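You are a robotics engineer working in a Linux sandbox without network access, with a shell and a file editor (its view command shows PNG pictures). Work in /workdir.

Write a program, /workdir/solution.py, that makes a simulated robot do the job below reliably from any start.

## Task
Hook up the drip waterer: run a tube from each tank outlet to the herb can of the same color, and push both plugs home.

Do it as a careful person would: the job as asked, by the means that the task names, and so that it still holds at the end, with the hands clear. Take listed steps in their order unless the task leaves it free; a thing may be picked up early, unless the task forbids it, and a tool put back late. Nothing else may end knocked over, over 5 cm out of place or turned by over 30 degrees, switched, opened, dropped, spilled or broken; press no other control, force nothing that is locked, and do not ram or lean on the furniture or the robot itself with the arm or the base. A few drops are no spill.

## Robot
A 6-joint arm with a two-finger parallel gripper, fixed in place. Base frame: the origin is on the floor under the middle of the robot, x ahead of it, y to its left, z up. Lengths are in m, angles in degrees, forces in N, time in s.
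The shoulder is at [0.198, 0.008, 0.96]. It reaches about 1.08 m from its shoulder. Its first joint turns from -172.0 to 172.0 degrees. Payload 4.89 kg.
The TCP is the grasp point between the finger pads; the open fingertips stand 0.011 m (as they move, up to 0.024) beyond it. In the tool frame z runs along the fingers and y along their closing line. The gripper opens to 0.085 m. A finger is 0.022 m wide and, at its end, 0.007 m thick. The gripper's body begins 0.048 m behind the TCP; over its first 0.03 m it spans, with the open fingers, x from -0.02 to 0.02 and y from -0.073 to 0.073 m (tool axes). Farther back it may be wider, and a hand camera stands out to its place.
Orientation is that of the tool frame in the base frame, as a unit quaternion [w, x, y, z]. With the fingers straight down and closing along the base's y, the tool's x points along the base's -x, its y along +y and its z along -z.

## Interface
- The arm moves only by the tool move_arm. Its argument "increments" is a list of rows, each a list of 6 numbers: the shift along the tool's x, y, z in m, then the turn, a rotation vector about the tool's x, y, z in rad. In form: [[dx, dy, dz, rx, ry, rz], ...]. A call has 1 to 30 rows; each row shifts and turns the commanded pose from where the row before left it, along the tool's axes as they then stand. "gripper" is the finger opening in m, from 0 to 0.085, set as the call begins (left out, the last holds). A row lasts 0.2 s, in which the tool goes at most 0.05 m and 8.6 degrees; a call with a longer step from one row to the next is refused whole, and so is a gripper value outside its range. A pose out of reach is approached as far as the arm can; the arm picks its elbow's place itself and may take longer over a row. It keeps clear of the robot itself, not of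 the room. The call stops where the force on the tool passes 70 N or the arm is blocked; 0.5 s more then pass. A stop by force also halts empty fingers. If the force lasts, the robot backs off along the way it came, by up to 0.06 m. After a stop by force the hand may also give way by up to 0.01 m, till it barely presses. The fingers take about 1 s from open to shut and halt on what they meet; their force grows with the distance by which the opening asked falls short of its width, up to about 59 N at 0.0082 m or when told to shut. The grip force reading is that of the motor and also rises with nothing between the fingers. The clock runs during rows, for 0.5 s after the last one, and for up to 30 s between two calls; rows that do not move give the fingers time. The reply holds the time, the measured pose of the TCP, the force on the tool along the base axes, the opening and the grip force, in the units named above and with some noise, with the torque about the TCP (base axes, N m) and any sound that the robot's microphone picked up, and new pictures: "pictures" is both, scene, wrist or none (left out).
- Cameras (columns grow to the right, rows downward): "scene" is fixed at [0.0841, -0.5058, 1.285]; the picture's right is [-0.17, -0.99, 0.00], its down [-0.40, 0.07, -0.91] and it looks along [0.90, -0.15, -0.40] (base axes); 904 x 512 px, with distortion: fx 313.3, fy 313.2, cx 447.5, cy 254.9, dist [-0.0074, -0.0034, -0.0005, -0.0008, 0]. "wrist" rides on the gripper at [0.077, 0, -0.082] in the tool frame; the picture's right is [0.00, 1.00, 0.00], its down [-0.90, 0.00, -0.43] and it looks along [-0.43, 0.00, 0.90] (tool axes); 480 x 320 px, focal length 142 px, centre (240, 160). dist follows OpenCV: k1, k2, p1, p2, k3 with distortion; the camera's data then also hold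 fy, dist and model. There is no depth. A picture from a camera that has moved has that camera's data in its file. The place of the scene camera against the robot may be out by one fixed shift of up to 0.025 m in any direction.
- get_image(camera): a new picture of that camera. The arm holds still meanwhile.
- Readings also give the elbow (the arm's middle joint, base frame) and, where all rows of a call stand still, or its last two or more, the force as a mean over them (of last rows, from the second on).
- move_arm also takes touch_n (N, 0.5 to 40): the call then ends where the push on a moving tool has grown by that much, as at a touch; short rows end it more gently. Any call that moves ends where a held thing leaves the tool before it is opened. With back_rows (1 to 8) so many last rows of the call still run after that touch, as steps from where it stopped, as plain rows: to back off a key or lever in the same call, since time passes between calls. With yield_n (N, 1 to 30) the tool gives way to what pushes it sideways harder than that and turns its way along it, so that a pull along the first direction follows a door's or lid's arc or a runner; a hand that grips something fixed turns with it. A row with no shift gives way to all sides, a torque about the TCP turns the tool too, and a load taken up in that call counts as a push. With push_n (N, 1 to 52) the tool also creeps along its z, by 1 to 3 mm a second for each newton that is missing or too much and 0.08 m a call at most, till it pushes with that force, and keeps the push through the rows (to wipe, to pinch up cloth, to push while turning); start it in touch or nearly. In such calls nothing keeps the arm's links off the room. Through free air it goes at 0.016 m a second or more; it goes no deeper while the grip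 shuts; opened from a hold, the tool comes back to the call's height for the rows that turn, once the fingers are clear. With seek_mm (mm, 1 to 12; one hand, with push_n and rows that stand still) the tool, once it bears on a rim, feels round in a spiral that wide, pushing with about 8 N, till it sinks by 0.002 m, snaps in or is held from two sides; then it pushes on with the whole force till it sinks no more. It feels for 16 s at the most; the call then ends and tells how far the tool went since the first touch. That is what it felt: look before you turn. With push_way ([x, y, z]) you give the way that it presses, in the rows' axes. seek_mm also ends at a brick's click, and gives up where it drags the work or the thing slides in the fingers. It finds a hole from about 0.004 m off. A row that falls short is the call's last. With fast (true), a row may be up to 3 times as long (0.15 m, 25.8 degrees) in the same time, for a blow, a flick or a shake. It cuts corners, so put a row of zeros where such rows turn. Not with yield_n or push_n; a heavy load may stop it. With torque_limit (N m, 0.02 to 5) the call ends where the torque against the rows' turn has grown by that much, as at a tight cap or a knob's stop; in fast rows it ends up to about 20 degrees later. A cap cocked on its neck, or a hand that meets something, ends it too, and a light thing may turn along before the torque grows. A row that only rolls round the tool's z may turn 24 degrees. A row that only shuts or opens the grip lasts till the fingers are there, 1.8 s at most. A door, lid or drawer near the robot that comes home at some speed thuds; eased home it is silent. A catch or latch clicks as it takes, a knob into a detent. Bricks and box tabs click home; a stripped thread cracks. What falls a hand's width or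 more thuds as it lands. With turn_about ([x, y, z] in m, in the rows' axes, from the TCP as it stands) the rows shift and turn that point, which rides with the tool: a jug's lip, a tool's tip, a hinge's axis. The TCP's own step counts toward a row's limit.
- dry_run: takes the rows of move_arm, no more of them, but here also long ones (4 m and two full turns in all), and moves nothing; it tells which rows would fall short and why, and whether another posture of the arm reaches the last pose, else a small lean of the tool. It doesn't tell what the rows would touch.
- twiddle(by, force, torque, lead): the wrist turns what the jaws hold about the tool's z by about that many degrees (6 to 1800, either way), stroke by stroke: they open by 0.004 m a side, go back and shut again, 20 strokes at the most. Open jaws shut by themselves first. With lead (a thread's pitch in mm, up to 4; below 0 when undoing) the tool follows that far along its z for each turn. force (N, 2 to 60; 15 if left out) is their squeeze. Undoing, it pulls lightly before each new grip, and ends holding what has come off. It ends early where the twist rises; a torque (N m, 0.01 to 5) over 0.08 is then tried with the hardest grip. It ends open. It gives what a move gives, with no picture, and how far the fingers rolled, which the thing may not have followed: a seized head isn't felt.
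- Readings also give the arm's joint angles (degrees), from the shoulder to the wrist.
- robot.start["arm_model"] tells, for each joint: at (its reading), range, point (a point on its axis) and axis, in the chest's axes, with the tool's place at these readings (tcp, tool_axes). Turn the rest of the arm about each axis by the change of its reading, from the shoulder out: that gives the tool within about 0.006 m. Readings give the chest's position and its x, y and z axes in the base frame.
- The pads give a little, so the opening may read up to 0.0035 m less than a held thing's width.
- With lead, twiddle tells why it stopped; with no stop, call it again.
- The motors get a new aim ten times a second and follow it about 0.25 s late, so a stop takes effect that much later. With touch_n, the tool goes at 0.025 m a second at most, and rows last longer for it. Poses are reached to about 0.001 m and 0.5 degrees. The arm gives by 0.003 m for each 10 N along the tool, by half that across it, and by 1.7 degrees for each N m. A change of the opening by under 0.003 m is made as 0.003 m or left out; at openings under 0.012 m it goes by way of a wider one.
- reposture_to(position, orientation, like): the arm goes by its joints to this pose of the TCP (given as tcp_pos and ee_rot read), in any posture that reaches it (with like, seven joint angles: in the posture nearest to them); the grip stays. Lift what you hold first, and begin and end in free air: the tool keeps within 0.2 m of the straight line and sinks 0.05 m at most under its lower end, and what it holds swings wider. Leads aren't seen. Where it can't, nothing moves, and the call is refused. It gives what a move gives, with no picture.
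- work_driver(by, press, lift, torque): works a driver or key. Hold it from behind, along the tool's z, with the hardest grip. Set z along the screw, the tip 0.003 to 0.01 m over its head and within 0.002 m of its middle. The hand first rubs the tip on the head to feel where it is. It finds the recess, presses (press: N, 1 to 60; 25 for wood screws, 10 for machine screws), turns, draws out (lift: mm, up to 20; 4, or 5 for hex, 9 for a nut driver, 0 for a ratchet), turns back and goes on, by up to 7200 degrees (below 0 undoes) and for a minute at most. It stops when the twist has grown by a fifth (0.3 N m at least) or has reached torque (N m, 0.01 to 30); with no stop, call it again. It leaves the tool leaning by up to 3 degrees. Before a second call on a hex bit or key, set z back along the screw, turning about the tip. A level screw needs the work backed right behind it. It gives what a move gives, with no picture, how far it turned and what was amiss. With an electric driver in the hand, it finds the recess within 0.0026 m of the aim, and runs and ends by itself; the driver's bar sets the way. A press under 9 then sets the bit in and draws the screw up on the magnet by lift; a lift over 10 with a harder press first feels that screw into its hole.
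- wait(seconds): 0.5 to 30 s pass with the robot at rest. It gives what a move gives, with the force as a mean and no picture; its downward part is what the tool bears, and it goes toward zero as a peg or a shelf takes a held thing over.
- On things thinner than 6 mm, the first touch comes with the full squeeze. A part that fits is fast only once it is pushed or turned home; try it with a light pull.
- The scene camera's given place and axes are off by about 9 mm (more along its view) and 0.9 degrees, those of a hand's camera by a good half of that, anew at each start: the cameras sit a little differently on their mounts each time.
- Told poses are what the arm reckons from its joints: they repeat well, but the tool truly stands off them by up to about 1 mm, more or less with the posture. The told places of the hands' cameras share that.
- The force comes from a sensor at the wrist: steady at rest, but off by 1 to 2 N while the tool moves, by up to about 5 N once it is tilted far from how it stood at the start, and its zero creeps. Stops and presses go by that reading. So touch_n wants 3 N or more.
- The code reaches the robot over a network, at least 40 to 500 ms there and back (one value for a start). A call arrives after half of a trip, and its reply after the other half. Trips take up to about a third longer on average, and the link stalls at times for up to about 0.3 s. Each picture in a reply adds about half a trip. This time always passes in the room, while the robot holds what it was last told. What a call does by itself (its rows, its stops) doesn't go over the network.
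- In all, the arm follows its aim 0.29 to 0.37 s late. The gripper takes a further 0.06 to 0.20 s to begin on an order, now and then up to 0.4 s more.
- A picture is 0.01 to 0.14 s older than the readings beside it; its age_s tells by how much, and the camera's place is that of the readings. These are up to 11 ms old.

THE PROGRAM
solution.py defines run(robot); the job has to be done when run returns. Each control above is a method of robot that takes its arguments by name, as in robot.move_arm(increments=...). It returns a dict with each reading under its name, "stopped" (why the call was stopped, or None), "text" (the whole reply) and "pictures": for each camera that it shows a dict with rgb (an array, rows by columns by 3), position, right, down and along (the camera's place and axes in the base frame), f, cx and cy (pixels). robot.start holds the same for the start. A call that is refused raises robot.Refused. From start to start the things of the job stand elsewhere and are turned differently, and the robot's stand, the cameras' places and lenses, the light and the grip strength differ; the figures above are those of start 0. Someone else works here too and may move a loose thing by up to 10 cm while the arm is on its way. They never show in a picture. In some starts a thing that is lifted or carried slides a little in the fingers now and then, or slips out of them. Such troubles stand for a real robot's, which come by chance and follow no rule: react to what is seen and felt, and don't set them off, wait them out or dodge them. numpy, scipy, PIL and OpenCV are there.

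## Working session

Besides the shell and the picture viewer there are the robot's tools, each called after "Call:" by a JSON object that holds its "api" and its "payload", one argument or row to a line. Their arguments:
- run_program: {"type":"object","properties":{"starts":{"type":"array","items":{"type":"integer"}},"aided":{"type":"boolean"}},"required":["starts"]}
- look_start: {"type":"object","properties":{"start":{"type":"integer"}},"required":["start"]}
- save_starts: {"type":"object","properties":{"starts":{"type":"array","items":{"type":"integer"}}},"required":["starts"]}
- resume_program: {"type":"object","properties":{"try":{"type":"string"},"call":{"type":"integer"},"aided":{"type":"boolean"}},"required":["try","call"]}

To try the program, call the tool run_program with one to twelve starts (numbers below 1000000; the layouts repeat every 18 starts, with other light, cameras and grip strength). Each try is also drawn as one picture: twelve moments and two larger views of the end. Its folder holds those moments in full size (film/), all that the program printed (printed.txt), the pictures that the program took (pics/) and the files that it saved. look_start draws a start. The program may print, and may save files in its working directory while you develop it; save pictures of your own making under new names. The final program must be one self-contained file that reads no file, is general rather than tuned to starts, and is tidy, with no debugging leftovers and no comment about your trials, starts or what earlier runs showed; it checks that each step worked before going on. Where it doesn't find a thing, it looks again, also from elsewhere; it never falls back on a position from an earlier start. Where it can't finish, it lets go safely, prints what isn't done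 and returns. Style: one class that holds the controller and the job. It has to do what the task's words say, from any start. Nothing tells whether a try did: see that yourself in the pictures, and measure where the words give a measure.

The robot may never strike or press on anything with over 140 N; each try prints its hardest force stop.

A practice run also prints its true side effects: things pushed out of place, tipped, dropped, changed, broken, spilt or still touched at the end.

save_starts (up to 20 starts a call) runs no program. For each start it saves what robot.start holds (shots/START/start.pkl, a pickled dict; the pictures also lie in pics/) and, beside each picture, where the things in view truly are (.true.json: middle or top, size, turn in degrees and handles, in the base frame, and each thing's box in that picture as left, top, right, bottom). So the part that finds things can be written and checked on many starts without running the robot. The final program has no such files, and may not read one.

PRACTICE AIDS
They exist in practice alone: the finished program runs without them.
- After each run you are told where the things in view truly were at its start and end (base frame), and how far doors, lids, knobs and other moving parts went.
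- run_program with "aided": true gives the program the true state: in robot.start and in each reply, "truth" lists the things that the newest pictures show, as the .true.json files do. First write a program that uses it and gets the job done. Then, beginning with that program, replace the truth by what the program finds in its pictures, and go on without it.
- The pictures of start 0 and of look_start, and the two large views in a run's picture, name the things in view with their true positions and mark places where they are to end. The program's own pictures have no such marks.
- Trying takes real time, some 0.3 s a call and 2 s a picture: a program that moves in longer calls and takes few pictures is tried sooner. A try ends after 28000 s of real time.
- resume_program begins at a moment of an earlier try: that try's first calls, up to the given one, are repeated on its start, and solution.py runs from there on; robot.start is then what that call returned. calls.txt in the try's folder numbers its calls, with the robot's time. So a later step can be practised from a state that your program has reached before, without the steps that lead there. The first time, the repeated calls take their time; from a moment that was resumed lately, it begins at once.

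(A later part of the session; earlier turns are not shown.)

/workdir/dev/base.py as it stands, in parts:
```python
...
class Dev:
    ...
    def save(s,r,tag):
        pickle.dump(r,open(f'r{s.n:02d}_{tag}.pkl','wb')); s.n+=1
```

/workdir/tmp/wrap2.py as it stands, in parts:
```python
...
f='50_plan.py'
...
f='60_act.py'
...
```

View /workdir/tmp/ends_058.png

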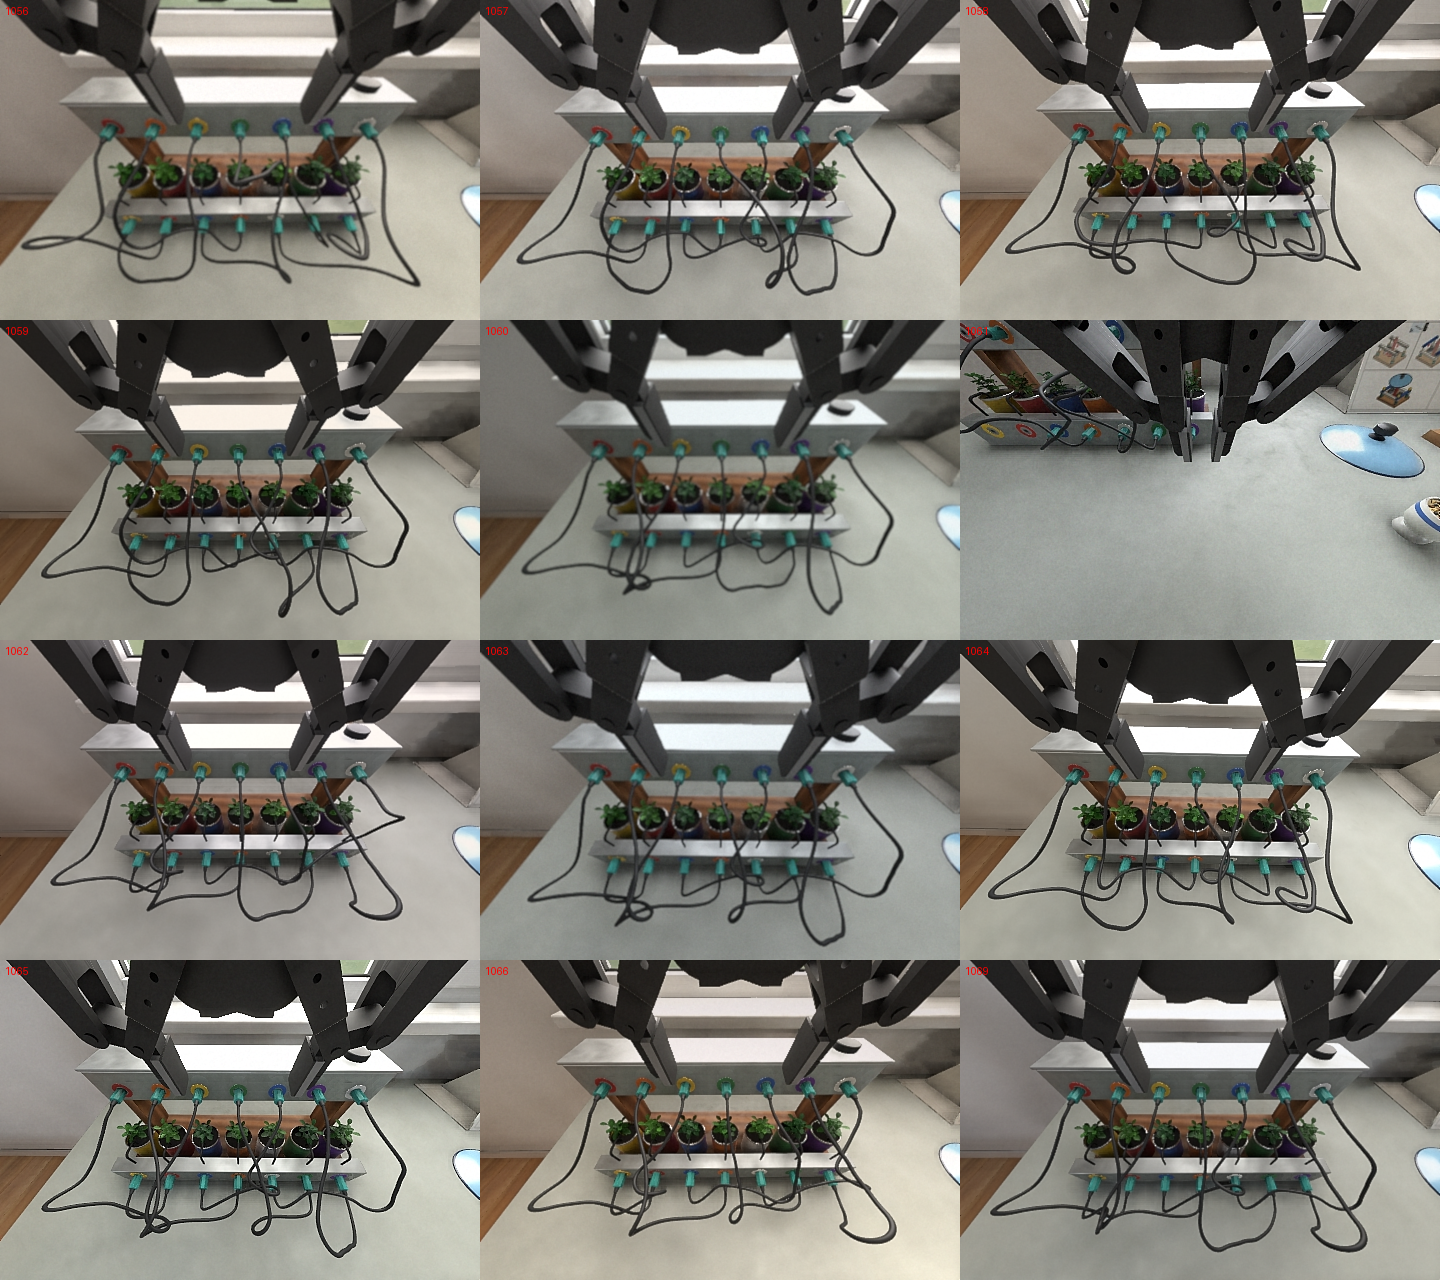

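```bash
cd /workdir && cat tmp/seq5.py; echo ------; cat dev/build.sh dev/exp.sh dev/resume.sh dev/rexp.sh dev/fresume.sh; ls dev; ls runs/059_start1061 | head -30
```

```text
import sys,glob,json; sys.path.insert(0,'/workdir/dev')
from off import *; from job import *
from PIL import Image
ref,d='runs/059_start1061','runs/058_start1061/pics/'
log=pickle.load(open(ref+'/log.pkl','rb')); j=DripWatererJob(Fake(log))
j.__dict__.update(pickle.load(open(sorted(glob.glob(ref+'/state_0*'))[1],'rb'))); j.say=lambda *a:print(*a)
def view(n):
    c=json.load(open(d+'%03d_wrist.json'%n)); c['rgb']=np.array(Image.open(d+'%03d_wrist.png'%n).convert('RGB'))
    return j.view_of({'pictures':{'wrist':c}})
N=sorted(int(f.split('/')[-1][:-11]) for f in glob.glob(d+'*_wrist.json'))
np.set_printoptions(precision=3,suppress=True,linewidth=160)
ns=[n for n in N if 240<n<268]; print(ns)
j.filled={5,10,6,12,4}; j.strangers=[]; j.in_vain=0
sc=j.read_table([j.develop(view(n)) for n in ns],4,True)
p=sc.seated.partner
print(len(sc.loose),p and (p.at,p.up,p.doubt,np.degrees(p.turn),p.over_partner),[(round(t.line[:,1].mean(),2),round(o.line[:,1].mean(),2)) for t in sc.tubes for o in t.lies_under])
lift=j.plan_lift(sc); print('lift',lift.risk,getattr(lift,'pose',None))
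print('grip',j.plan_grip(sc,p,13).risk)
h=j.plan_hold(sc,p,0.015); print('hold',h.risk,h.pose,h.behind); sw=j.plan_swing(sc,h,j.free_side(0.064)); print(sw.cost,np.array(sw.way))
print(j.local(view(268).told_pos), j.local(view(268).told_pos-view(268).told_axes@[0,0,0]))
print([(n,j.local(view(n).told_pos)) for n in N if 268<n<286])
cv2.imwrite('tmp/v.png',cv2.resize(sc.picture[30:290,120:480],None,fx=2,fy=2))
------
#!/bin/bash
cd /workdir && cat dev/parts/*.py dev/tail_dev.py > dev/job.py && python3 -m py_compile dev/job.py && cp dev/job.py solution.py
#!/bin/bash
# dev/exp.sh expfile: solution.py runs experiment(job) from the start
cd /workdir && dev/build.sh && sed -i 's/^        job.work()$/        experiment(job)/' solution.py && cat >> solution.py <<EOT

def plugs_true(job, reply):
    return [job.local(np.array(t['centre'])) for t in reply.get('truth', []) if t['name'] == 'tube plug']
EOT
cat $1 >> solution.py; python3 -m py_compile solution.py
#!/bin/bash
# dev/resume.sh rundir call [max_calls]: solution.py goes on from the checkpoint of that run
cd /workdir && cat dev/parts/*.py dev/tail_dev.py > solution.py && cat >> solution.py <<EOT

def run(robot):
    L = Logged(robot)
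    job = DripWatererJob.__new__(DripWatererJob)
    job.robot = L
    job.__dict__.update(pickle.load(open('/workdir/$1/state_%03d.pkl' % $2, 'rb')))
    job.first_call = $2; job.max_calls = ${3:-700}
    job.note(robot.start)
    try:
        job.work()
    except Exception:
        job.say(traceback.format_exc().replace("\n", " | ")); print(traceback.format_exc()[-300:])
    finally:
        pickle.dump(L.log, open('log.pkl', 'wb')); pickle.dump((job.mount, job.frame), open('cal.pkl', 'wb'))
EOT
python3 -m py_compile solution.py
#!/bin/bash
# dev/rexp.sh rundir call expfile: solution.py runs experiment(job) from the checkpoint of that run
cd /workdir && dev/resume.sh $1 $2 && sed -i 's/^        job.work()$/        experiment(job)/' solution.py && cat >> solution.py <<EOT

def plugs_true(job, reply):
    return [job.local(np.array(t['centre'])) for t in reply.get('truth', []) if t['name'] == 'tube plug']
EOT
cat $3 >> solution.py; python3 -m py_compile solution.py
#!/bin/bash
# dev/fresume.sh statefile "filled" expfile: goes on from a moment of a try that has no checkpoints of its own
cd /workdir && cat dev/parts/*.py dev/tail_dev.py > solution.py && cat >> solution.py <<EOT

def run(robot):
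    from scipy.optimize import least_squares as lsq
    L = Logged(robot)
    job = DripWatererJob.__new__(DripWatererJob)
    job.robot = L
    job.__dict__.update(pickle.load(open('/workdir/$1', 'rb')))
    job.filled = set($2); job.setbacks = []; job.strangers = []; job.in_vain = 0; job.last_can = None; job.flanks = set()
    job.note(robot.start)
    def miss(p):
        pos, axes = job.tool_at(p)
        return np.r_[pos - job.pos, 0.1 * (axes - job.axes).ravel()]
    job.pose = lsq(miss, np.r_[job.local(job.pos), 0, 0.1, 0]).x
    job.say("pose", job.pose)
    try:
        experiment(job)
    except Exception:
        job.say(traceback.format_exc().replace("\n", " | ")); print(traceback.format_exc()[-300:])
    finally:
        pickle.dump(L.log, open('log.pkl', 'wb')); pickle.dump((job.mount, job.frame), open('cal.pkl', 'wb'))
EOT
cat $3 >> solution.py; python3 -m py_compile solution.py
__pycache__
base.py
build.sh
col.py
core.py
e1.py
e2.py
e3.py
e4.py
e5.py
ed.py
ev.sh
evlook.py
exp.sh
final.py
fresume.sh
ins.py
job.py
judge.py
log.py
looks.py
maps.sh
off.py
parts
rect.py
replay.py
resume.sh
rexp.sh
rexp2.sh
see.py
tail_dev.py
tri.py
view.py
wp.py
cal.pkl
calls.txt
film
film.png
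log.pkl
map_022.png
out.txt
pics
printed.txt
solution.py
state_013.pkl
state_042.pkl
```

```bash
cd /workdir && cat dev/parts/40_table.py
```

```text
    # Reading the table top

    def develop(self, view):
        """Adds to a view how teal each pixel is, how much it is like a thin dark line, and where that can be told."""
        ahead, right = np.meshgrid(np.arange(-0.26, -0.02, 0.01), np.arange(-0.36, 0.37, 0.01))
        seen = self.sample(view, self.spot(ahead, right, 0)).reshape(-1, 3)
        seen = seen[seen.min(1) > max(0.6 * np.percentile(seen.min(1), 98), 20)]
        white = np.median(seen, 0) if len(seen) > 20 else np.percentile(view.rgb, 85, axis=(0, 1))
        rgb = view.rgb / np.float32(white)
        red, green, blue = np.moveaxis(cv2.GaussianBlur(rgb, (0, 0), 0.5), -1, 0)
        chroma = np.minimum(green, blue) - red - 1.2 * np.abs(green - blue)
        view.teal = np.float32(np.clip(chroma / (0.26 * np.maximum(green, 0.55)) - 0.15, 0, 1))
        shade = rgb.max(-1)
        hand = np.uint8(shade < 0.42)
        hand[:len(hand) // 2 + 10] = 0
        _, labels = cv2.connectedComponents(cv2.morphologyEx(hand, cv2.MORPH_OPEN, np.ones((7, 7), np.uint8)))
        hidden = np.isin(labels, labels[-1][labels[-1] > 0])
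        view.open = cv2.erode(np.float32(~hidden), np.ones((5, 5), np.uint8))
        flat = cv2.GaussianBlur(self.lay_flat(view, shade, 0.0), (0, 0), 1.0)
        flat = cv2.morphologyEx(flat, cv2.MORPH_CLOSE, np.ones((13, 13), np.uint8))
        ground = cv2.warpPerspective(flat, self.map_to_picture(view, 0.0), shade.shape[::-1])
        view.lit = view.open * np.float32(ground > 0.42)
        view.dark = np.float32(np.clip((ground - shade) / np.maximum(0.75 * ground - 0.15, 0.25), 0, 1)) * view.lit
        return view

    @staticmethod
    def map_grid():
        return np.meshgrid(*(np.arange(low, high, CELL) for low, high in zip(MAP_FROM, MAP_TO)), indexing="ij")

    @staticmethod
    def read(layer, places):
        """A map's values at places (ahead, right), or those of a stack of maps at (ahead, right, up)."""
        places = np.asarray(places)
        corner, cell = np.r_[MAP_FROM, LEVELS[0]][:layer.ndim], [CELL, CELL, LEVEL_STEP][:layer.ndim]
        index = (places.reshape(-1, layer.ndim) - corner) / cell
        return ndimage.map_coordinates(layer, index.T, order=1, mode="nearest").reshape(places.shape[:-1])

    def map_to_picture(self, view, up):
        pos, axes = self.camera(view)
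        lens = np.array([[view.f, 0, view.centre[0]], [0, view.f, view.centre[1]], [0, 0, 1]])
        return lens @ axes.T @ np.column_stack([*(CELL * self.waterer_axes().T[1::-1]), self.spot(*MAP_FROM, up) - pos])

    def lay_flat(self, view, image, up):
        """A view's image as a map of the level that lies this far over the table."""
        size = tuple(np.int32(np.ceil((MAP_TO - MAP_FROM) / CELL))[::-1])
        return cv2.warpPerspective(image, self.map_to_picture(view, up), size,
                                   flags=cv2.INTER_LINEAR | cv2.WARP_INVERSE_MAP)

    def weigh(self, views):
        """Adds to each view how sharply it shows each cell of the map, or that the waterer hides it."""
        grid = np.stack([*self.map_grid(), np.full_like(self.map_grid()[0], PLUG_RADIUS)], -1)
        beside = np.abs(grid[..., RIGHT]) > RAIL_HALF
        for view in views:
            eye = self.local(self.camera(view)[0])
            view.sharp = np.float32((0.25 * eye[HEIGHT] / np.sum((grid - eye) ** 2, -1)) ** 3)
            for box in BODY:
                spans = (np.array(box)[:, None] - eye) / (grid[beside] - eye)
                enters, leaves = spans.min(0).max(-1), spans.max(0).min(-1)
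                view.sharp[beside] *= (enters > leaves) | (enters > 1) | (leaves < 0)

    def blend(self, views, image, mask, up, unseen=0.0):
        """What the views agree on for one level: their images laid flat, each counting as much as it is sharp."""
        total, weight = 1e-4 * unseen, 1e-4
        for view in views:
            share = view.sharp * (self.lay_flat(view, mask(view), up) > 0.99)
            total, weight = total + share * self.lay_flat(view, image(view), up), weight + share
        return total / weight

    def measure_table(self, views):
        """Where the table's top ends before the waterer and to its sides."""
        ahead, right = self.map_grid()
        top = self.blend(views, lambda view: view.rgb.min(-1), lambda view: view.open, 0.0)
        top = ndimage.grey_closing(top, size=27)

        def extent(profile, ticks, inside):
            inside = np.searchsorted(ticks, inside)
            zones, _ = ndimage.label(profile >= 0.6 * profile[inside])
            return ticks[zones == zones[inside]][[0, -1]]

        front, _ = extent(np.median(top[:, np.abs(right[0]) < RAIL_HALF], 1), ahead[:, 0], AISLE)
        sides = extent(np.median(top[(ahead[:, 0] >= front) & (ahead[:, 0] < -0.04)], 0), right[0], 0)
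        return Rec(front=front, left=max(sides[0], -WORK_HALF), right=min(sides[1], WORK_HALF))

    def plug_fit(self, teal, dark, places, turns):
        """How well a plug fits at each place and heading: a teal body, with a dark tip before and a tube behind it."""
        along, across = self.unit(turns), self.unit(turns + np.pi / 2)

        def mean(layer, lengthwise, sideways):
            return np.mean([self.read(layer, places[:, None] + u * along + v * across)
                            for u in lengthwise for v in sideways], 0)

        body = mean(teal, (-0.009, -0.003, 0.003, 0.009), (-0.005, 0, 0.005))
        collar, tube = mean(dark, (-0.016, -0.019), (-0.002, 0.002)), mean(dark, (-0.024, -0.029, -0.034, -0.039), (0,))
        tip, past_tip = mean(dark, (0.018,), (0,)), mean(dark, (0.028, 0.033), (0,))
        wider, longer = mean(teal, (-0.006, 0.006), (-0.012, 0.012)), mean(teal, (-0.017, 0.019), (-0.004, 0.004))
        return body + 0.35 * collar + 0.3 * tube + 0.15 * tip - 0.1 * past_tip - 0.15 * wider - 0.3 * longer

    def find_plugs(self, views):
        """The plugs that lie about, on the table or on top of others; each rules out the fits that overlap it.

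        Each plug also has its best fit the other way round.
        """
        ahead, right = self.map_grid()
        on_table = ((ahead < -0.006) | (np.abs(right) > RAIL_HALF + 0.005)) & (np.abs(right) < WORK_HALF + 0.01)
        seated = (ahead > -0.025) & np.any([np.abs(right - self.seat(socket)[RIGHT]) < 0.015
                                            for socket in self.filled if socket < SOCKETS], 0)
        turns = rad(np.arange(0, 360, 6))
        along, across = self.unit(turns), self.unit(turns + np.pi / 2)
        centres, fits = [], []
        for up in PLUG_RADIUS + np.array([0] if len(views) == 1 else [0, 0.005, 0.011, 0.018]):
            teal = self.blend(views, lambda view: view.teal, lambda view: view.open, up)
            dark = self.blend(views, lambda view: view.dark, lambda view: view.open, up)
            core = (cv2.blur(teal, (5, 5)) > 0.6) & on_table & ~(seated & (up > 0.015))
            places = np.stack([ahead[core], right[core]], -1)
            centres.append(np.c_[places, np.full(len(places), up)])
            fits.append(self.plug_fit(teal, dark, places, turns) - 10 * (up - PLUG_RADIUS))
        centres, fit = np.concatenate(centres), np.concatenate(fits)
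        centres, ups = centres[:, :2], centres[:, 2]

        def refined(i, facing):
            near = (np.linalg.norm(centres - centres[i], axis=1) < 0.006) & (ups == ups[i])
            alike = np.where(near[:, None] & (along @ facing > 0.95), fit, -np.inf)
            share = np.maximum(alike - alike.max() + 0.08, 0)
            way = share.sum(0) @ along
            return Rec(at=share.sum(1) @ centres / share.sum(), turn=np.arctan2(way[1], way[0]), up=ups[i])

        plugs = []
        while fit.size and fit.max() > 0.85 and len(plugs) < 2 * SOCKETS - len(self.filled):
            i, k = np.unravel_index(np.argmax(fit), fit.shape)
            plugs.append(Rec(**vars(refined(i, along[k])), end_for_end=refined(i, -along[k])))
            eye = np.average([self.local(self.camera(view)[0]) for view in views], 0,
                             [self.read(view.sharp, centres[i]) for view in views])
            slant = (ups - ups[i])[:, None] * (centres[i] - eye[:2]) / eye[2]
            for reach in (-0.005, 0, 0.005):
                offset = (centres + slant)[:, None] + reach * along - centres[i]
                fit[np.hypot(np.maximum(np.abs(offset @ along[k]) - 0.006, 0), offset @ across[k]) < 0.0115] = 0
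        return plugs

    def follow(self, chart, plug):
        """Follows the tube from a plug to a little past its middle, in all likely ways at once.

        Gives, for each step, the states (ahead, right, up, heading, length, cost) and the state before each.
        """
        bends, climbs = map(np.ravel, np.meshgrid(rad([0, -5, 5, -11, 11, -18, 18, -27, 27]), [0, -0.002, 0.002]))
        tail = plug.at - PLUG_HALF * self.unit(plug.turn)
        state = np.array([[*(tail + side * self.unit(plug.turn + np.pi / 2)), plug.up + lift, plug.turn + np.pi, 0,
                           (side / 0.003) ** 2 + (lift / 0.005) ** 2]
                          for side in (-0.002, 0, 0.002) for lift in (-0.004, -0.002, 0, 0.002, 0.004, 0.008)])
        history = [(state, np.zeros(len(state), int))]
        for n in range(1, int((TUBE_LENGTH / 2 + 0.04) / STRIDE)):
            parent = np.repeat(np.arange(len(state)), len(bends))
            bend, climb = np.tile(bends, len(state)), np.tile(climbs, len(state))
            state = state[parent]
            state[:, 3] += bend
            state[:, :2] += STRIDE * self.unit(state[:, 3])
            state[:, 2] += climb
            state[:, 4] += np.hypot(STRIDE, climb)
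            supple = rad(14 + 16 * np.exp(-((state[:, 4] - TUBE_LENGTH / 2) / 0.035) ** 2))
            state[:, 5] += (self.read(chart, state[:, :3]) * min(n / 4, 1) + (bend / supple) ** 2 + 100 * np.abs(climb)
                            + 10 * (state[:, 2] < 0.001))
            order = np.argsort(state[:, 5])[:6000]
            cells = (np.round(state[order, :3] / [CELL, CELL, 0.004]) @ [1e9, 1e6, 1e3]
                     + np.round(state[order, 3] / rad(8)) % 360)
            keep = order[np.sort(np.unique(cells, return_index=True)[1])[:700]]
            state = state[keep]
            history.append((state, parent[keep]))
        return history

    @staticmethod
    def course_to(history, n, i):
        """The places that a followed tube runs through, from its plug to state i of step n."""
        places = []
        for state, parents in history[n::-1]:
            places.append(state[i, :3])
            i = parents[i]
        return np.array(places[::-1])

    def trace_tubes(self, chart, plugs):
        """For two plugs that may share a tube, how unlikely that is and its course; for each plug, its first bit."""
        histories = [self.follow(chart, plug) for plug in plugs]
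        half = round(TUBE_LENGTH / 2 / STRIDE)

        def meeting_point(state, side):
            return np.c_[state[:, :3] / 0.004, side * self.unit(state[:, 3]) / rad(25),
                         side * (state[:, 4] - TUBE_LENGTH / 2) / 0.012, np.sqrt(state[:, 5]) * (side > 0)]

        routes = {}
        for i, history in enumerate(histories):
            names = [(n, k) for n in range(half - 10, len(history)) for k in range(len(history[n][0]))]
            tree = cKDTree(meeting_point(np.concatenate([state for state, _ in history[half - 10:]]), 1))
            for j, other in enumerate(histories):
                state = other[half - 1][0]
                apart, found = tree.query(meeting_point(state, -1), distance_upper_bound=np.sqrt(2 * ALONE))
                k = np.argmin(apart ** 2 + state[:, 5])
                cost = apart[k] ** 2 + state[k, 5]
                if i != j and cost < routes.get((i, j), (2 * ALONE,))[0]:
                    way = np.concatenate([self.course_to(history, *names[found[k]]),
                                          self.course_to(other, half - 1, k)[-2::-1]])
                    routes[i, j], routes[j, i] = (cost, way), (cost, way[::-1])
        stubs = [self.course_to(history, half - 10, 0) for history in histories]
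        return {pair: route for pair, route in routes.items() if pair[0] < pair[1]}, stubs

    @staticmethod
    def pair_up(count, routes):
        """The likely ways to pair the plugs, best first, as (cost, pairs). No two tubes can share a stretch."""
        def shared(one, other):
            return max(np.sum(cdist(one * [1, 1, 0.6], other * [1, 1, 0.6]).min(1) < 0.0025) - 4, 0) * 0.8

        clash = {(p, q): shared(routes[p][1], routes[q][1]) for p in routes for q in routes if p[0] < q[0]}
        ways = [(0.0, [], tuple(range(count)))]
        least = [min([ALONE] + [cost / 2 for pair, (cost, _) in routes.items() if i in pair]) for i in range(count)]
        for first in range(count):
            grown = [way for way in ways if first not in way[2]]
            for cost, pairs, left in ways:
                if first in left:
                    grown.append((cost + ALONE, pairs, left[1:]))
                    grown += [(cost + routes[first, other][0] + sum(clash[pair, (first, other)] for pair in pairs),
                               pairs + [(first, other)], tuple(k for k in left[1:] if k != other))
                              for other in left if (first, other) in routes]
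            ways = sorted(grown, key=lambda way: way[0] + sum(least[k] for k in way[2]))[:400]
        return [way[:2] for way in ways]

    def measure_heights(self, views, course):
        """Sets a course's heights to those at which the views agree best on the dark line."""
        way = np.gradient(ndimage.gaussian_filter1d(course[:, :2], 1.5, axis=0, mode="nearest"), axis=0)
        normal = np.c_[self.unit(np.arctan2(way[:, 1], way[:, 0]) + np.pi / 2), np.zeros(len(way))]
        lifts, sides = np.arange(-0.006, 0.0061, 0.0005), np.arange(-0.007, 0.0071, 0.001)
        sight = course - self.local(np.mean([self.camera(view)[0] for view in views], 0))
        sight[:, 1] = 0
        points = (course[:, None, None] + lifts[:, None, None] * (sight / sight[:, 2:])[:, None, None]
                  + sides[:, None] * normal[:, None, None])
        world = self.spot(*np.moveaxis(points.reshape(len(course), -1, 3), -1, 0))
        darks = np.array([self.sample(view, world, view.dark) for view in views])
        weights = np.array([self.read(view.sharp, course[:, :2]) * self.sample(view, world, view.lit).min(1)
                            for view in views])[..., None] + 1e-9
        mean = (weights * darks).sum(0) / weights.sum(0)
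        misfit = (weights * (darks - mean) ** 2).sum(0).reshape(points.shape[:-1]).sum(-1)
        misfit = ndimage.gaussian_filter1d(misfit, 2.0, axis=0, mode="nearest") + 2e-3 * (lifts / 0.003) ** 2
        return course + lifts[np.argmin(misfit, 1)][:, None] * sight / sight[:, 2:]

    @staticmethod
    def crossings(one, other):
        """By how much one line lies higher than the other, at each place where they cross."""
        apart = cdist(one[:, :2], other[:, :2])
        zones, count = ndimage.label(apart < 0.006)

        def height(line, middle, gaps):
            near = slice(max(middle - 9, 0), middle + 10)
            return np.average(line[near, HEIGHT], weights=(gaps[near] > 0.006) + 0.05)

        rises = []
        for zone in range(1, count + 1):
            i, j = np.int32(ndimage.center_of_mass(zones == zone))
            heights = height(one, i, apart.min(1)), height(other, j, apart.min(0))
            if apart[zones == zone].min() < 0.003 and max(heights) > 0.004:
                rises.append(heights[0] - heights[1])
        return rises

    def same_place(self, plug, other):
        return np.linalg.norm(plug.at - other.at) < 0.005 and abs(self.wrap(plug.turn - other.turn)) < rad(10)

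    def join_plugs(self, views, plugs, routes):
        """Gives each plug its partner, its tube's course, the doubt about that and the odds against other partners."""
        ways = self.pair_up(len(plugs), routes)
        total, pairs = ways[0]
        for i, plug in enumerate(plugs):
            plug.odds = [(other, min([cost - total for cost, way in ways if (min(i, j), max(i, j)) in way] + [25]))
                         for j, other in enumerate(plugs) if j != i]
        for i, j in pairs:
            doubt = max([np.exp((total - cost) / 6) for cost, way in ways if (i, j) not in way] + [0])
            course = self.measure_heights(views, routes[i, j][1])
            for one, other, way in ((i, j, course), (j, i, course[::-1])):
                plugs[one].partner, plugs[one].course, plugs[one].doubt = plugs[other], way, doubt
                plugs[one].cost = routes[i, j][0]
        return [[plugs[i], plugs[j]] for i, j in pairs] + [[plug] for plug in plugs if plug.partner is None]

    def tube_with(self, ends):
        """The tube with these plugs, as one line from tip to tip. Notes for each plug whether its leg lies on top."""
        axes = [[[*(end.at + u * self.unit(end.turn)), end.up] for u in np.arange(0.02, -0.02, -STRIDE)]
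                for end in ends]
        tube = Rec(ends=ends, line=np.concatenate([axes[0], ends[0].course] + [axis[::-1] for axis in axes[1:]]))
        for end, line in zip(ends, (tube.line, tube.line[::-1])):
            end.tube = tube
            end.over_partner = sum(self.crossings(line[:42], line[::-1][:42])) if end.partner else 0.0
        return tube

    def sort_out(self, views, chart, found, can):
        """Works out which of the plugs that were found share a tube, and which tube lies under which."""
        loose = [Rec(**vars(plug)) for plug in found]
        seated = None if can is None else Rec(at=self.seat(can)[:2], turn=0.0, up=RAIL_HEIGHT)
        plugs = [seated] + loose if seated else loose
        routes, stubs = self.trace_tubes(chart, plugs)
        for (i, j), (cost, course) in routes.items():
            if plugs[i] is seated:
                cost += sum(odds for other, odds in self.strangers if self.same_place(other, plugs[j]))
            else:
                cost += 25 * max(np.linalg.norm(plugs[i].at - plugs[j].at) - 0.05, 0)
            routes[i, j] = cost, course
        for plug, stub in zip(plugs, stubs):
            plug.partner, plug.course, plug.doubt = None, stub, 1.0
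        tubes = [self.tube_with(ends) for ends in self.join_plugs(views, plugs, routes)]
        for tube in tubes:
            tube.lies_under = [other for other in tubes if other is not tube
                               for rise in self.crossings(tube.line, other.line) if rise < 0.0015]
        return Rec(loose=loose, seated=seated, tubes=tubes, chart=chart, views=views)

    def read_table(self, views, can, both_ways=False):
        """The loose plugs and their tubes. The plug in the given can's socket, if any, takes part too.

        A plug whose nose touches another tube can look end for end, so one without a partner may be tried both ways.
        """
        self.weigh(views)
        self.table = self.table or self.measure_table(views)
        found = self.find_plugs(views)
        chart = np.stack([self.blend(views, lambda view: np.minimum(2.5 * (1 - view.dark) ** 2, 2.5 - 2 * view.teal),
                                     lambda view: view.lit, up, unseen=0.7) for up in LEVELS], -1)
        scene = self.sort_out(views, chart, found, can)
        for n in range(len(found) if both_ways else 0):
            if scene.loose[n].partner is None and 2 <= sum(len(tube.ends) == 1 for tube in scene.tubes) <= 4:
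                turned = found[:n] + [found[n].end_for_end] + found[n + 1:]
                other = self.sort_out(views, chart, turned, can)
                self.say("end for end?", found[n].at, len(scene.tubes), len(other.tubes))
                if len(other.tubes) < len(scene.tubes):
                    scene, found = other, turned
        scene.dark = self.blend(views, lambda view: view.dark, lambda view: view.lit, TUBE_RADIUS + 0.001)
        self.show(scene)
        return scene

    def sweep(self, stops):
        """Pictures of the table from these stops (ahead, right, up, tilt), beginning on the hand's side."""
        self.to_aisle(0.15)
        views = []
        for ahead, right, up, tilt in stops[::1 if self.pose[RIGHT] < 0 else -1]:
            pose = self.within_reach(np.array([ahead, right, up, 0, rad(tilt), 0]))
            if pose[AHEAD] < AISLE + 0.02 or abs(pose[RIGHT]) > RAIL_HALF + 0.085:
                way = [self.changed(end, ahead=AISLE) for end in (self.pose, pose) if end[AHEAD] > AISLE + 0.02]
                reply = self.travel(*way, pose, step=0.04, rest=2, gripper=0.016, pictures="wrist")
                views.append(self.develop(self.view_after(reply)))
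        self.to_aisle()
        return views

    def look_over_table(self, can=None):
        """Reads the table top; where a plug or its partner is missing, it looks again from elsewhere."""
        left, right = ([(0.06, side * 0.335, 0.17, 0)] if side in self.flanks else [] for side in (-1, 1))
        views = []
        for again in range(2 if self.puzzled else 4):
            views = views + self.sweep(CLOSER_STOPS) if again % 2 else self.sweep(left + TABLE_STOPS + right)
            scene = self.read_table(views, can, both_ways=again % 2 == 1)
            self.puzzled = sum(plug.partner is not None for plug in scene.loose) < 2 * SOCKETS - len(self.filled)
            if not self.puzzled:
                break
        self.flanks = {np.sign(plug.at[RIGHT]) for plug in scene.loose
                       if plug.at[AHEAD] > -0.03 and abs(plug.at[RIGHT]) > RAIL_HALF}
        return scene

    def measure_plug(self, view, middle, pitches):
        """Fits the outline of a plug that points ahead and should be at this place.

        Gives how well it fits, its pitch, and how far it is off across the line of sight, with that direction.
        """
        ahead, side = self.waterer_axes().T[:2]
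        centre = self.spot(*middle)
        eye, _ = self.camera(view)
        distance = np.linalg.norm(centre - eye)
        sight = (centre - eye) / distance
        across = np.cross(side, sight) / np.linalg.norm(np.cross(side, sight))
        side_on = np.cross(sight, across)
        cell = 0.0004
        patch = self.sample(view, centre + np.arange(-75, 76)[:, None, None] * cell * across
                            + np.arange(-45, 46)[None, :, None] * cell * side_on)
        grey = np.median((patch / np.maximum(patch.mean(-1, keepdims=True), 1))[:, np.r_[:20, -20:0]].reshape(-1, 3), 0)
        red, green, blue = np.moveaxis(patch[:, 22:-22] / np.float32(np.clip(grey, 0.85, 1.15)), -1, 0)
        chroma = np.minimum(green, blue) - red - 0.7 * np.abs(green - blue)
        teal = np.clip(chroma / max(np.percentile(chroma[:, 12:-12], 80), 10), 0, 1)
        rim = self.unit(np.arange(16) * np.pi / 8)
        fits = []
        for pitch in pitches:
            axis = ahead * np.cos(pitch) + UP * np.sin(pitch)
            outline = np.zeros((101, 39), np.float32)
            for ends, radius, paint in ((PLUG_BODY, PLUG_RADIUS + 0.0002, 1), ((-0.024, PLUG_BODY[0]), 0.004, 0)):
                points = np.concatenate([end * axis + radius * rim @ [side, np.cross(axis, side)] for end in ends])
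                flat = np.c_[points @ side_on, points @ across] * (distance / (distance + points @ sight))[:, None]
                hull = cv2.convexHull(np.int32(np.round((flat / cell + [19, 50]) * 16)))
                cv2.fillConvexPoly(outline, hull, paint, shift=4)
            match = cv2.matchTemplate(teal, cv2.GaussianBlur(outline, (0, 0), 1.8), cv2.TM_CCOEFF_NORMED).max(1)
            fits.append((match.max(), pitch, (np.argmax(match) - 25) * cell))
        score, pitch, offset = max(fits)
        return Rec(score=score, pitch=pitch, offset=offset, way=across @ self.waterer_axes())
```

```bash
cd /workdir && cat dev/parts/*.py dev/tail_dev.py > dev/job.py && python3 tmp/seq5.py; sed -n 1,80p dev/parts/00_head.py
```

```text
[247, 248, 249, 250, 251, 252, 256, 258, 259, 260, 261, 262, 263, 264]
9 (array([-0.029, -0.058]), np.float64(0.0075), np.float64(0.7432275972097795), np.float64(-15.208995242349788), 0) [(np.float64(-0.03), np.float64(0.01)), (np.float64(-0.03), np.float64(-0.08))]
lift inf None
grip 7.477716237177322
hold 1.3868800013628457 [-0.072 -0.044  0.007 -0.355  0.     0.   ] 0.05
2.3048315295710085 [[-0.072 -0.044  0.025 -0.355  0.     0.   ]
 [-0.099 -0.074  0.025 -0.695  0.     0.   ]
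 [-0.134 -0.093  0.025 -1.035  0.     0.   ]
 [-0.173 -0.1    0.025 -1.376  0.     0.   ]
 [-0.212 -0.093  0.025 -1.716  0.     0.   ]]
[-0.145 -0.037  0.14 ] [-0.145 -0.037  0.14 ]
[(280, array([-0.019, -0.337,  0.27 ])), (281, array([-0.233, -0.29 ,  0.237])), (282, array([-0.263, -0.146,  0.246])), (283, array([-0.234, -0.   ,  0.238])), (285, array([-0.263,  0.144,  0.246]))]
"""Hooks up the drip waterer: one tube from each herb can to the tank outlet of the same colour.

Places on the waterer are given as (ahead, right, up): from the table top under the middle of the cans' row of
sockets, as seen by someone who faces the sockets. A hand pose is (ahead, right, up, turn, tilt, roll): the middle and
heading of a plug between the fingertips, how far the hand leans back from it, and how far it is rolled about it.
"""
from types import SimpleNamespace as Rec

import cv2
import numpy as np
from scipy import ndimage
from scipy.optimize import least_squares, linear_sum_assignment
from scipy.spatial import cKDTree
from scipy.spatial.distance import cdist
from scipy.spatial.transform import Rotation

rad = np.radians
UP = np.array([0.0, 0.0, 1.0])
STILL = [0.0] * 6
AHEAD, RIGHT, HEIGHT, TURN, TILT, ROLL = range(6)

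# The waterer. Sockets 0 to 6 are those of the cans, 7 to 13 those of the tank, each row from left to right.
SOCKETS = 7
PITCH = 0.064
RAIL_HEIGHT, RAIL_HALF = 0.034, 0.232
TANK_RISE, TANK_SETBACK = 0.124, 0.100
BODY = [((0, -RAIL_HALF, 0), (0.1, RAIL_HALF, 0.056)), ((0.012, -0.225, 0), (0.1, 0.225, 0.125)),
        ((TANK_SETBACK, -0.24, 0), (0.22, 0.24, 0.2))]
RING_OUTER, RING_INNER, RING_HOLE = 0.0143, 0.0078, 0.003

# The tubes and their plugs.
TUBE_LENGTH, TUBE_RADIUS = 0.345, 0.0025
PLUG_RADIUS = 0.0075
PLUG_HALF, PLUG_NOSE, PLUG_BODY = 0.022, 0.0113, (-0.0142, 0.0108)

# The mast on the robot's platform (x, y), and how far from it the elbow and the wrist have to stay.
MAST = np.array([-0.107, -0.163])
ELBOW_ROOM, WRIST_ROOM = 0.1, 0.135

# The hand and its ways.
FINGER_HALF, FINGER_THICKNESS, FINGER_REACH = 0.011, 0.007, 0.0235
HOVER, STANDOFF = 0.035, 0.02
AISLE = -0.15
GIVE = 0.0003
EMPTY_GAP = 0.0008

# The tubes that are hooked up stand out from the waterer as arcs, which can catch on a knuckle or behind a finger.
ARC_FRONT, ARC_TOP = -0.125, 0.18
SNAGS = np.array([[0, -0.055, -0.078], [0, 0.055, -0.078], [0, 0, 0.015]])

# The table and the map of its top. Its true height is measured; the usual one only aims the first look.
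USUAL_HEIGHT = 0.75
CELL = 0.0015
MAP_FROM, MAP_TO = np.array([-0.39, -0.51]), np.array([0.16, 0.51])
WORK_HALF = 0.45
LEVEL_STEP = 0.003
LEVELS = TUBE_RADIUS + LEVEL_STEP * np.arange(22)

# Where the hand stops for pictures: (ahead, right, up, turn to the left, tilt) for the rings, and without the turn for
# the table. Angles are in degrees here.
RING_STOPS = [(-0.10, 0.0, 0.154, 0, 30), (-0.07, -0.14, 0.124, -25, 20), (-0.03, -0.13, 0.204, 15, 0),
              (-0.01, -0.10, 0.194, -10, 35), (-0.01, 0.10, 0.194, 10, 35), (-0.03, 0.13, 0.204, -15, 0),
              (-0.07, 0.14, 0.124, 25, 20), (-0.07, -0.07, 0.085, 0, 8), (-0.07, 0.07, 0.085, 0, 8)]
TABLE_STOPS = [(-0.14, -0.29, 0.15, 8), (-0.18, -0.145, 0.15, 2), (-0.14, 0, 0.15, 8), (-0.18, 0.145, 0.15, 2),
               (-0.14, 0.29, 0.15, 8)]
CLOSER_STOPS = [(0.0, -0.36, 0.15, 8), (-0.20, -0.35, 0.13, 0), (-0.15, -0.21, 0.11, 14), (-0.15, -0.07, 0.11, 14),
                (-0.15, 0.07, 0.11, 14), (-0.15, 0.21, 0.11, 14), (-0.20, 0.35, 0.13, 0), (0.0, 0.36, 0.15, 8)]

# Tracing tubes: the length of a step, and the cost of leaving a plug without a partner.
STRIDE = 0.004
ALONE = 35


class DripWatererJob:
    def __init__(self, robot):
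        self.robot = robot
        self.mount = np.zeros(6)
        self.frame = self.table = None
        self.outlet_of = {}
        self.filled = set()
```

View /workdir/tmp/v.png

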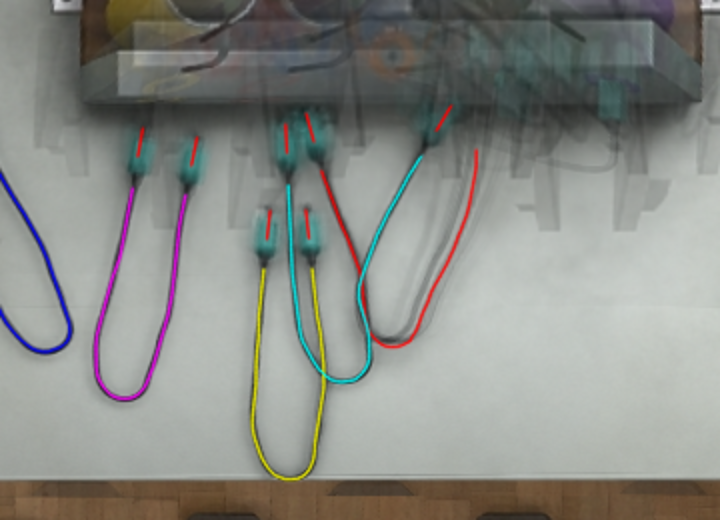

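```bash
cd /workdir && python3 - <<'EOF'
from PIL import Image, ImageDraw
import glob
d='runs/058_start1061/pics/'
N=sorted(int(f.split('/')[-1][:-10]) for f in glob.glob(d+'*_wrist.png'))
print([n for n in N if 225<n<330])
sel=[249,260,261,268,282,283]
M=Image.new('RGB',(720*2,480*3))
for i,n in enumerate(sel):
    im=Image.open(d+'%03d_wrist.png'%n).convert('RGB').rotate(180).resize((720,480),Image.LANCZOS)
    ImageDraw.Draw(im).text((5,5),str(n),fill=(255,0,0))
    M.paste(im,((i%2)*720,(i//2)*480))
M.save('tmp/v2.png')
EOF
sed -n 262,284p runs/058_start1061/calls.txt
```

```text
[231, 247, 248, 249, 250, 251, 252, 256, 258, 259, 260, 261, 262, 263, 264, 268, 280, 281, 282, 283, 285, 286, 290, 291, 292, 293, 294, 295, 296, 297, 302, 303, 304, 305, 306, 307, 311, 312, 313, 314, 315, 316, 318, 319, 323, 329]
262 785.5 s move_arm
263 789.1 s move_arm
264 791.7 s move_arm
265 794.3 s move_arm
266 796.5 s move_arm
267 798.8 s move_arm
268 801.0 s move_arm
269 803.2 s move_arm
270 805.5 s move_arm
271 808.1 s move_arm
272 815.5 s move_arm
273 816.9 s move_arm
274 823.3 s move_arm
275 825.8 s move_arm
276 827.1 s move_arm
277 828.9 s move_arm
278 830.6 s move_arm
279 832.1 s move_arm
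280 833.9 s move_arm
281 838.6 s move_arm
282 841.6 s move_arm
283 843.8 s move_arm
284 846.0 s move_arm
```

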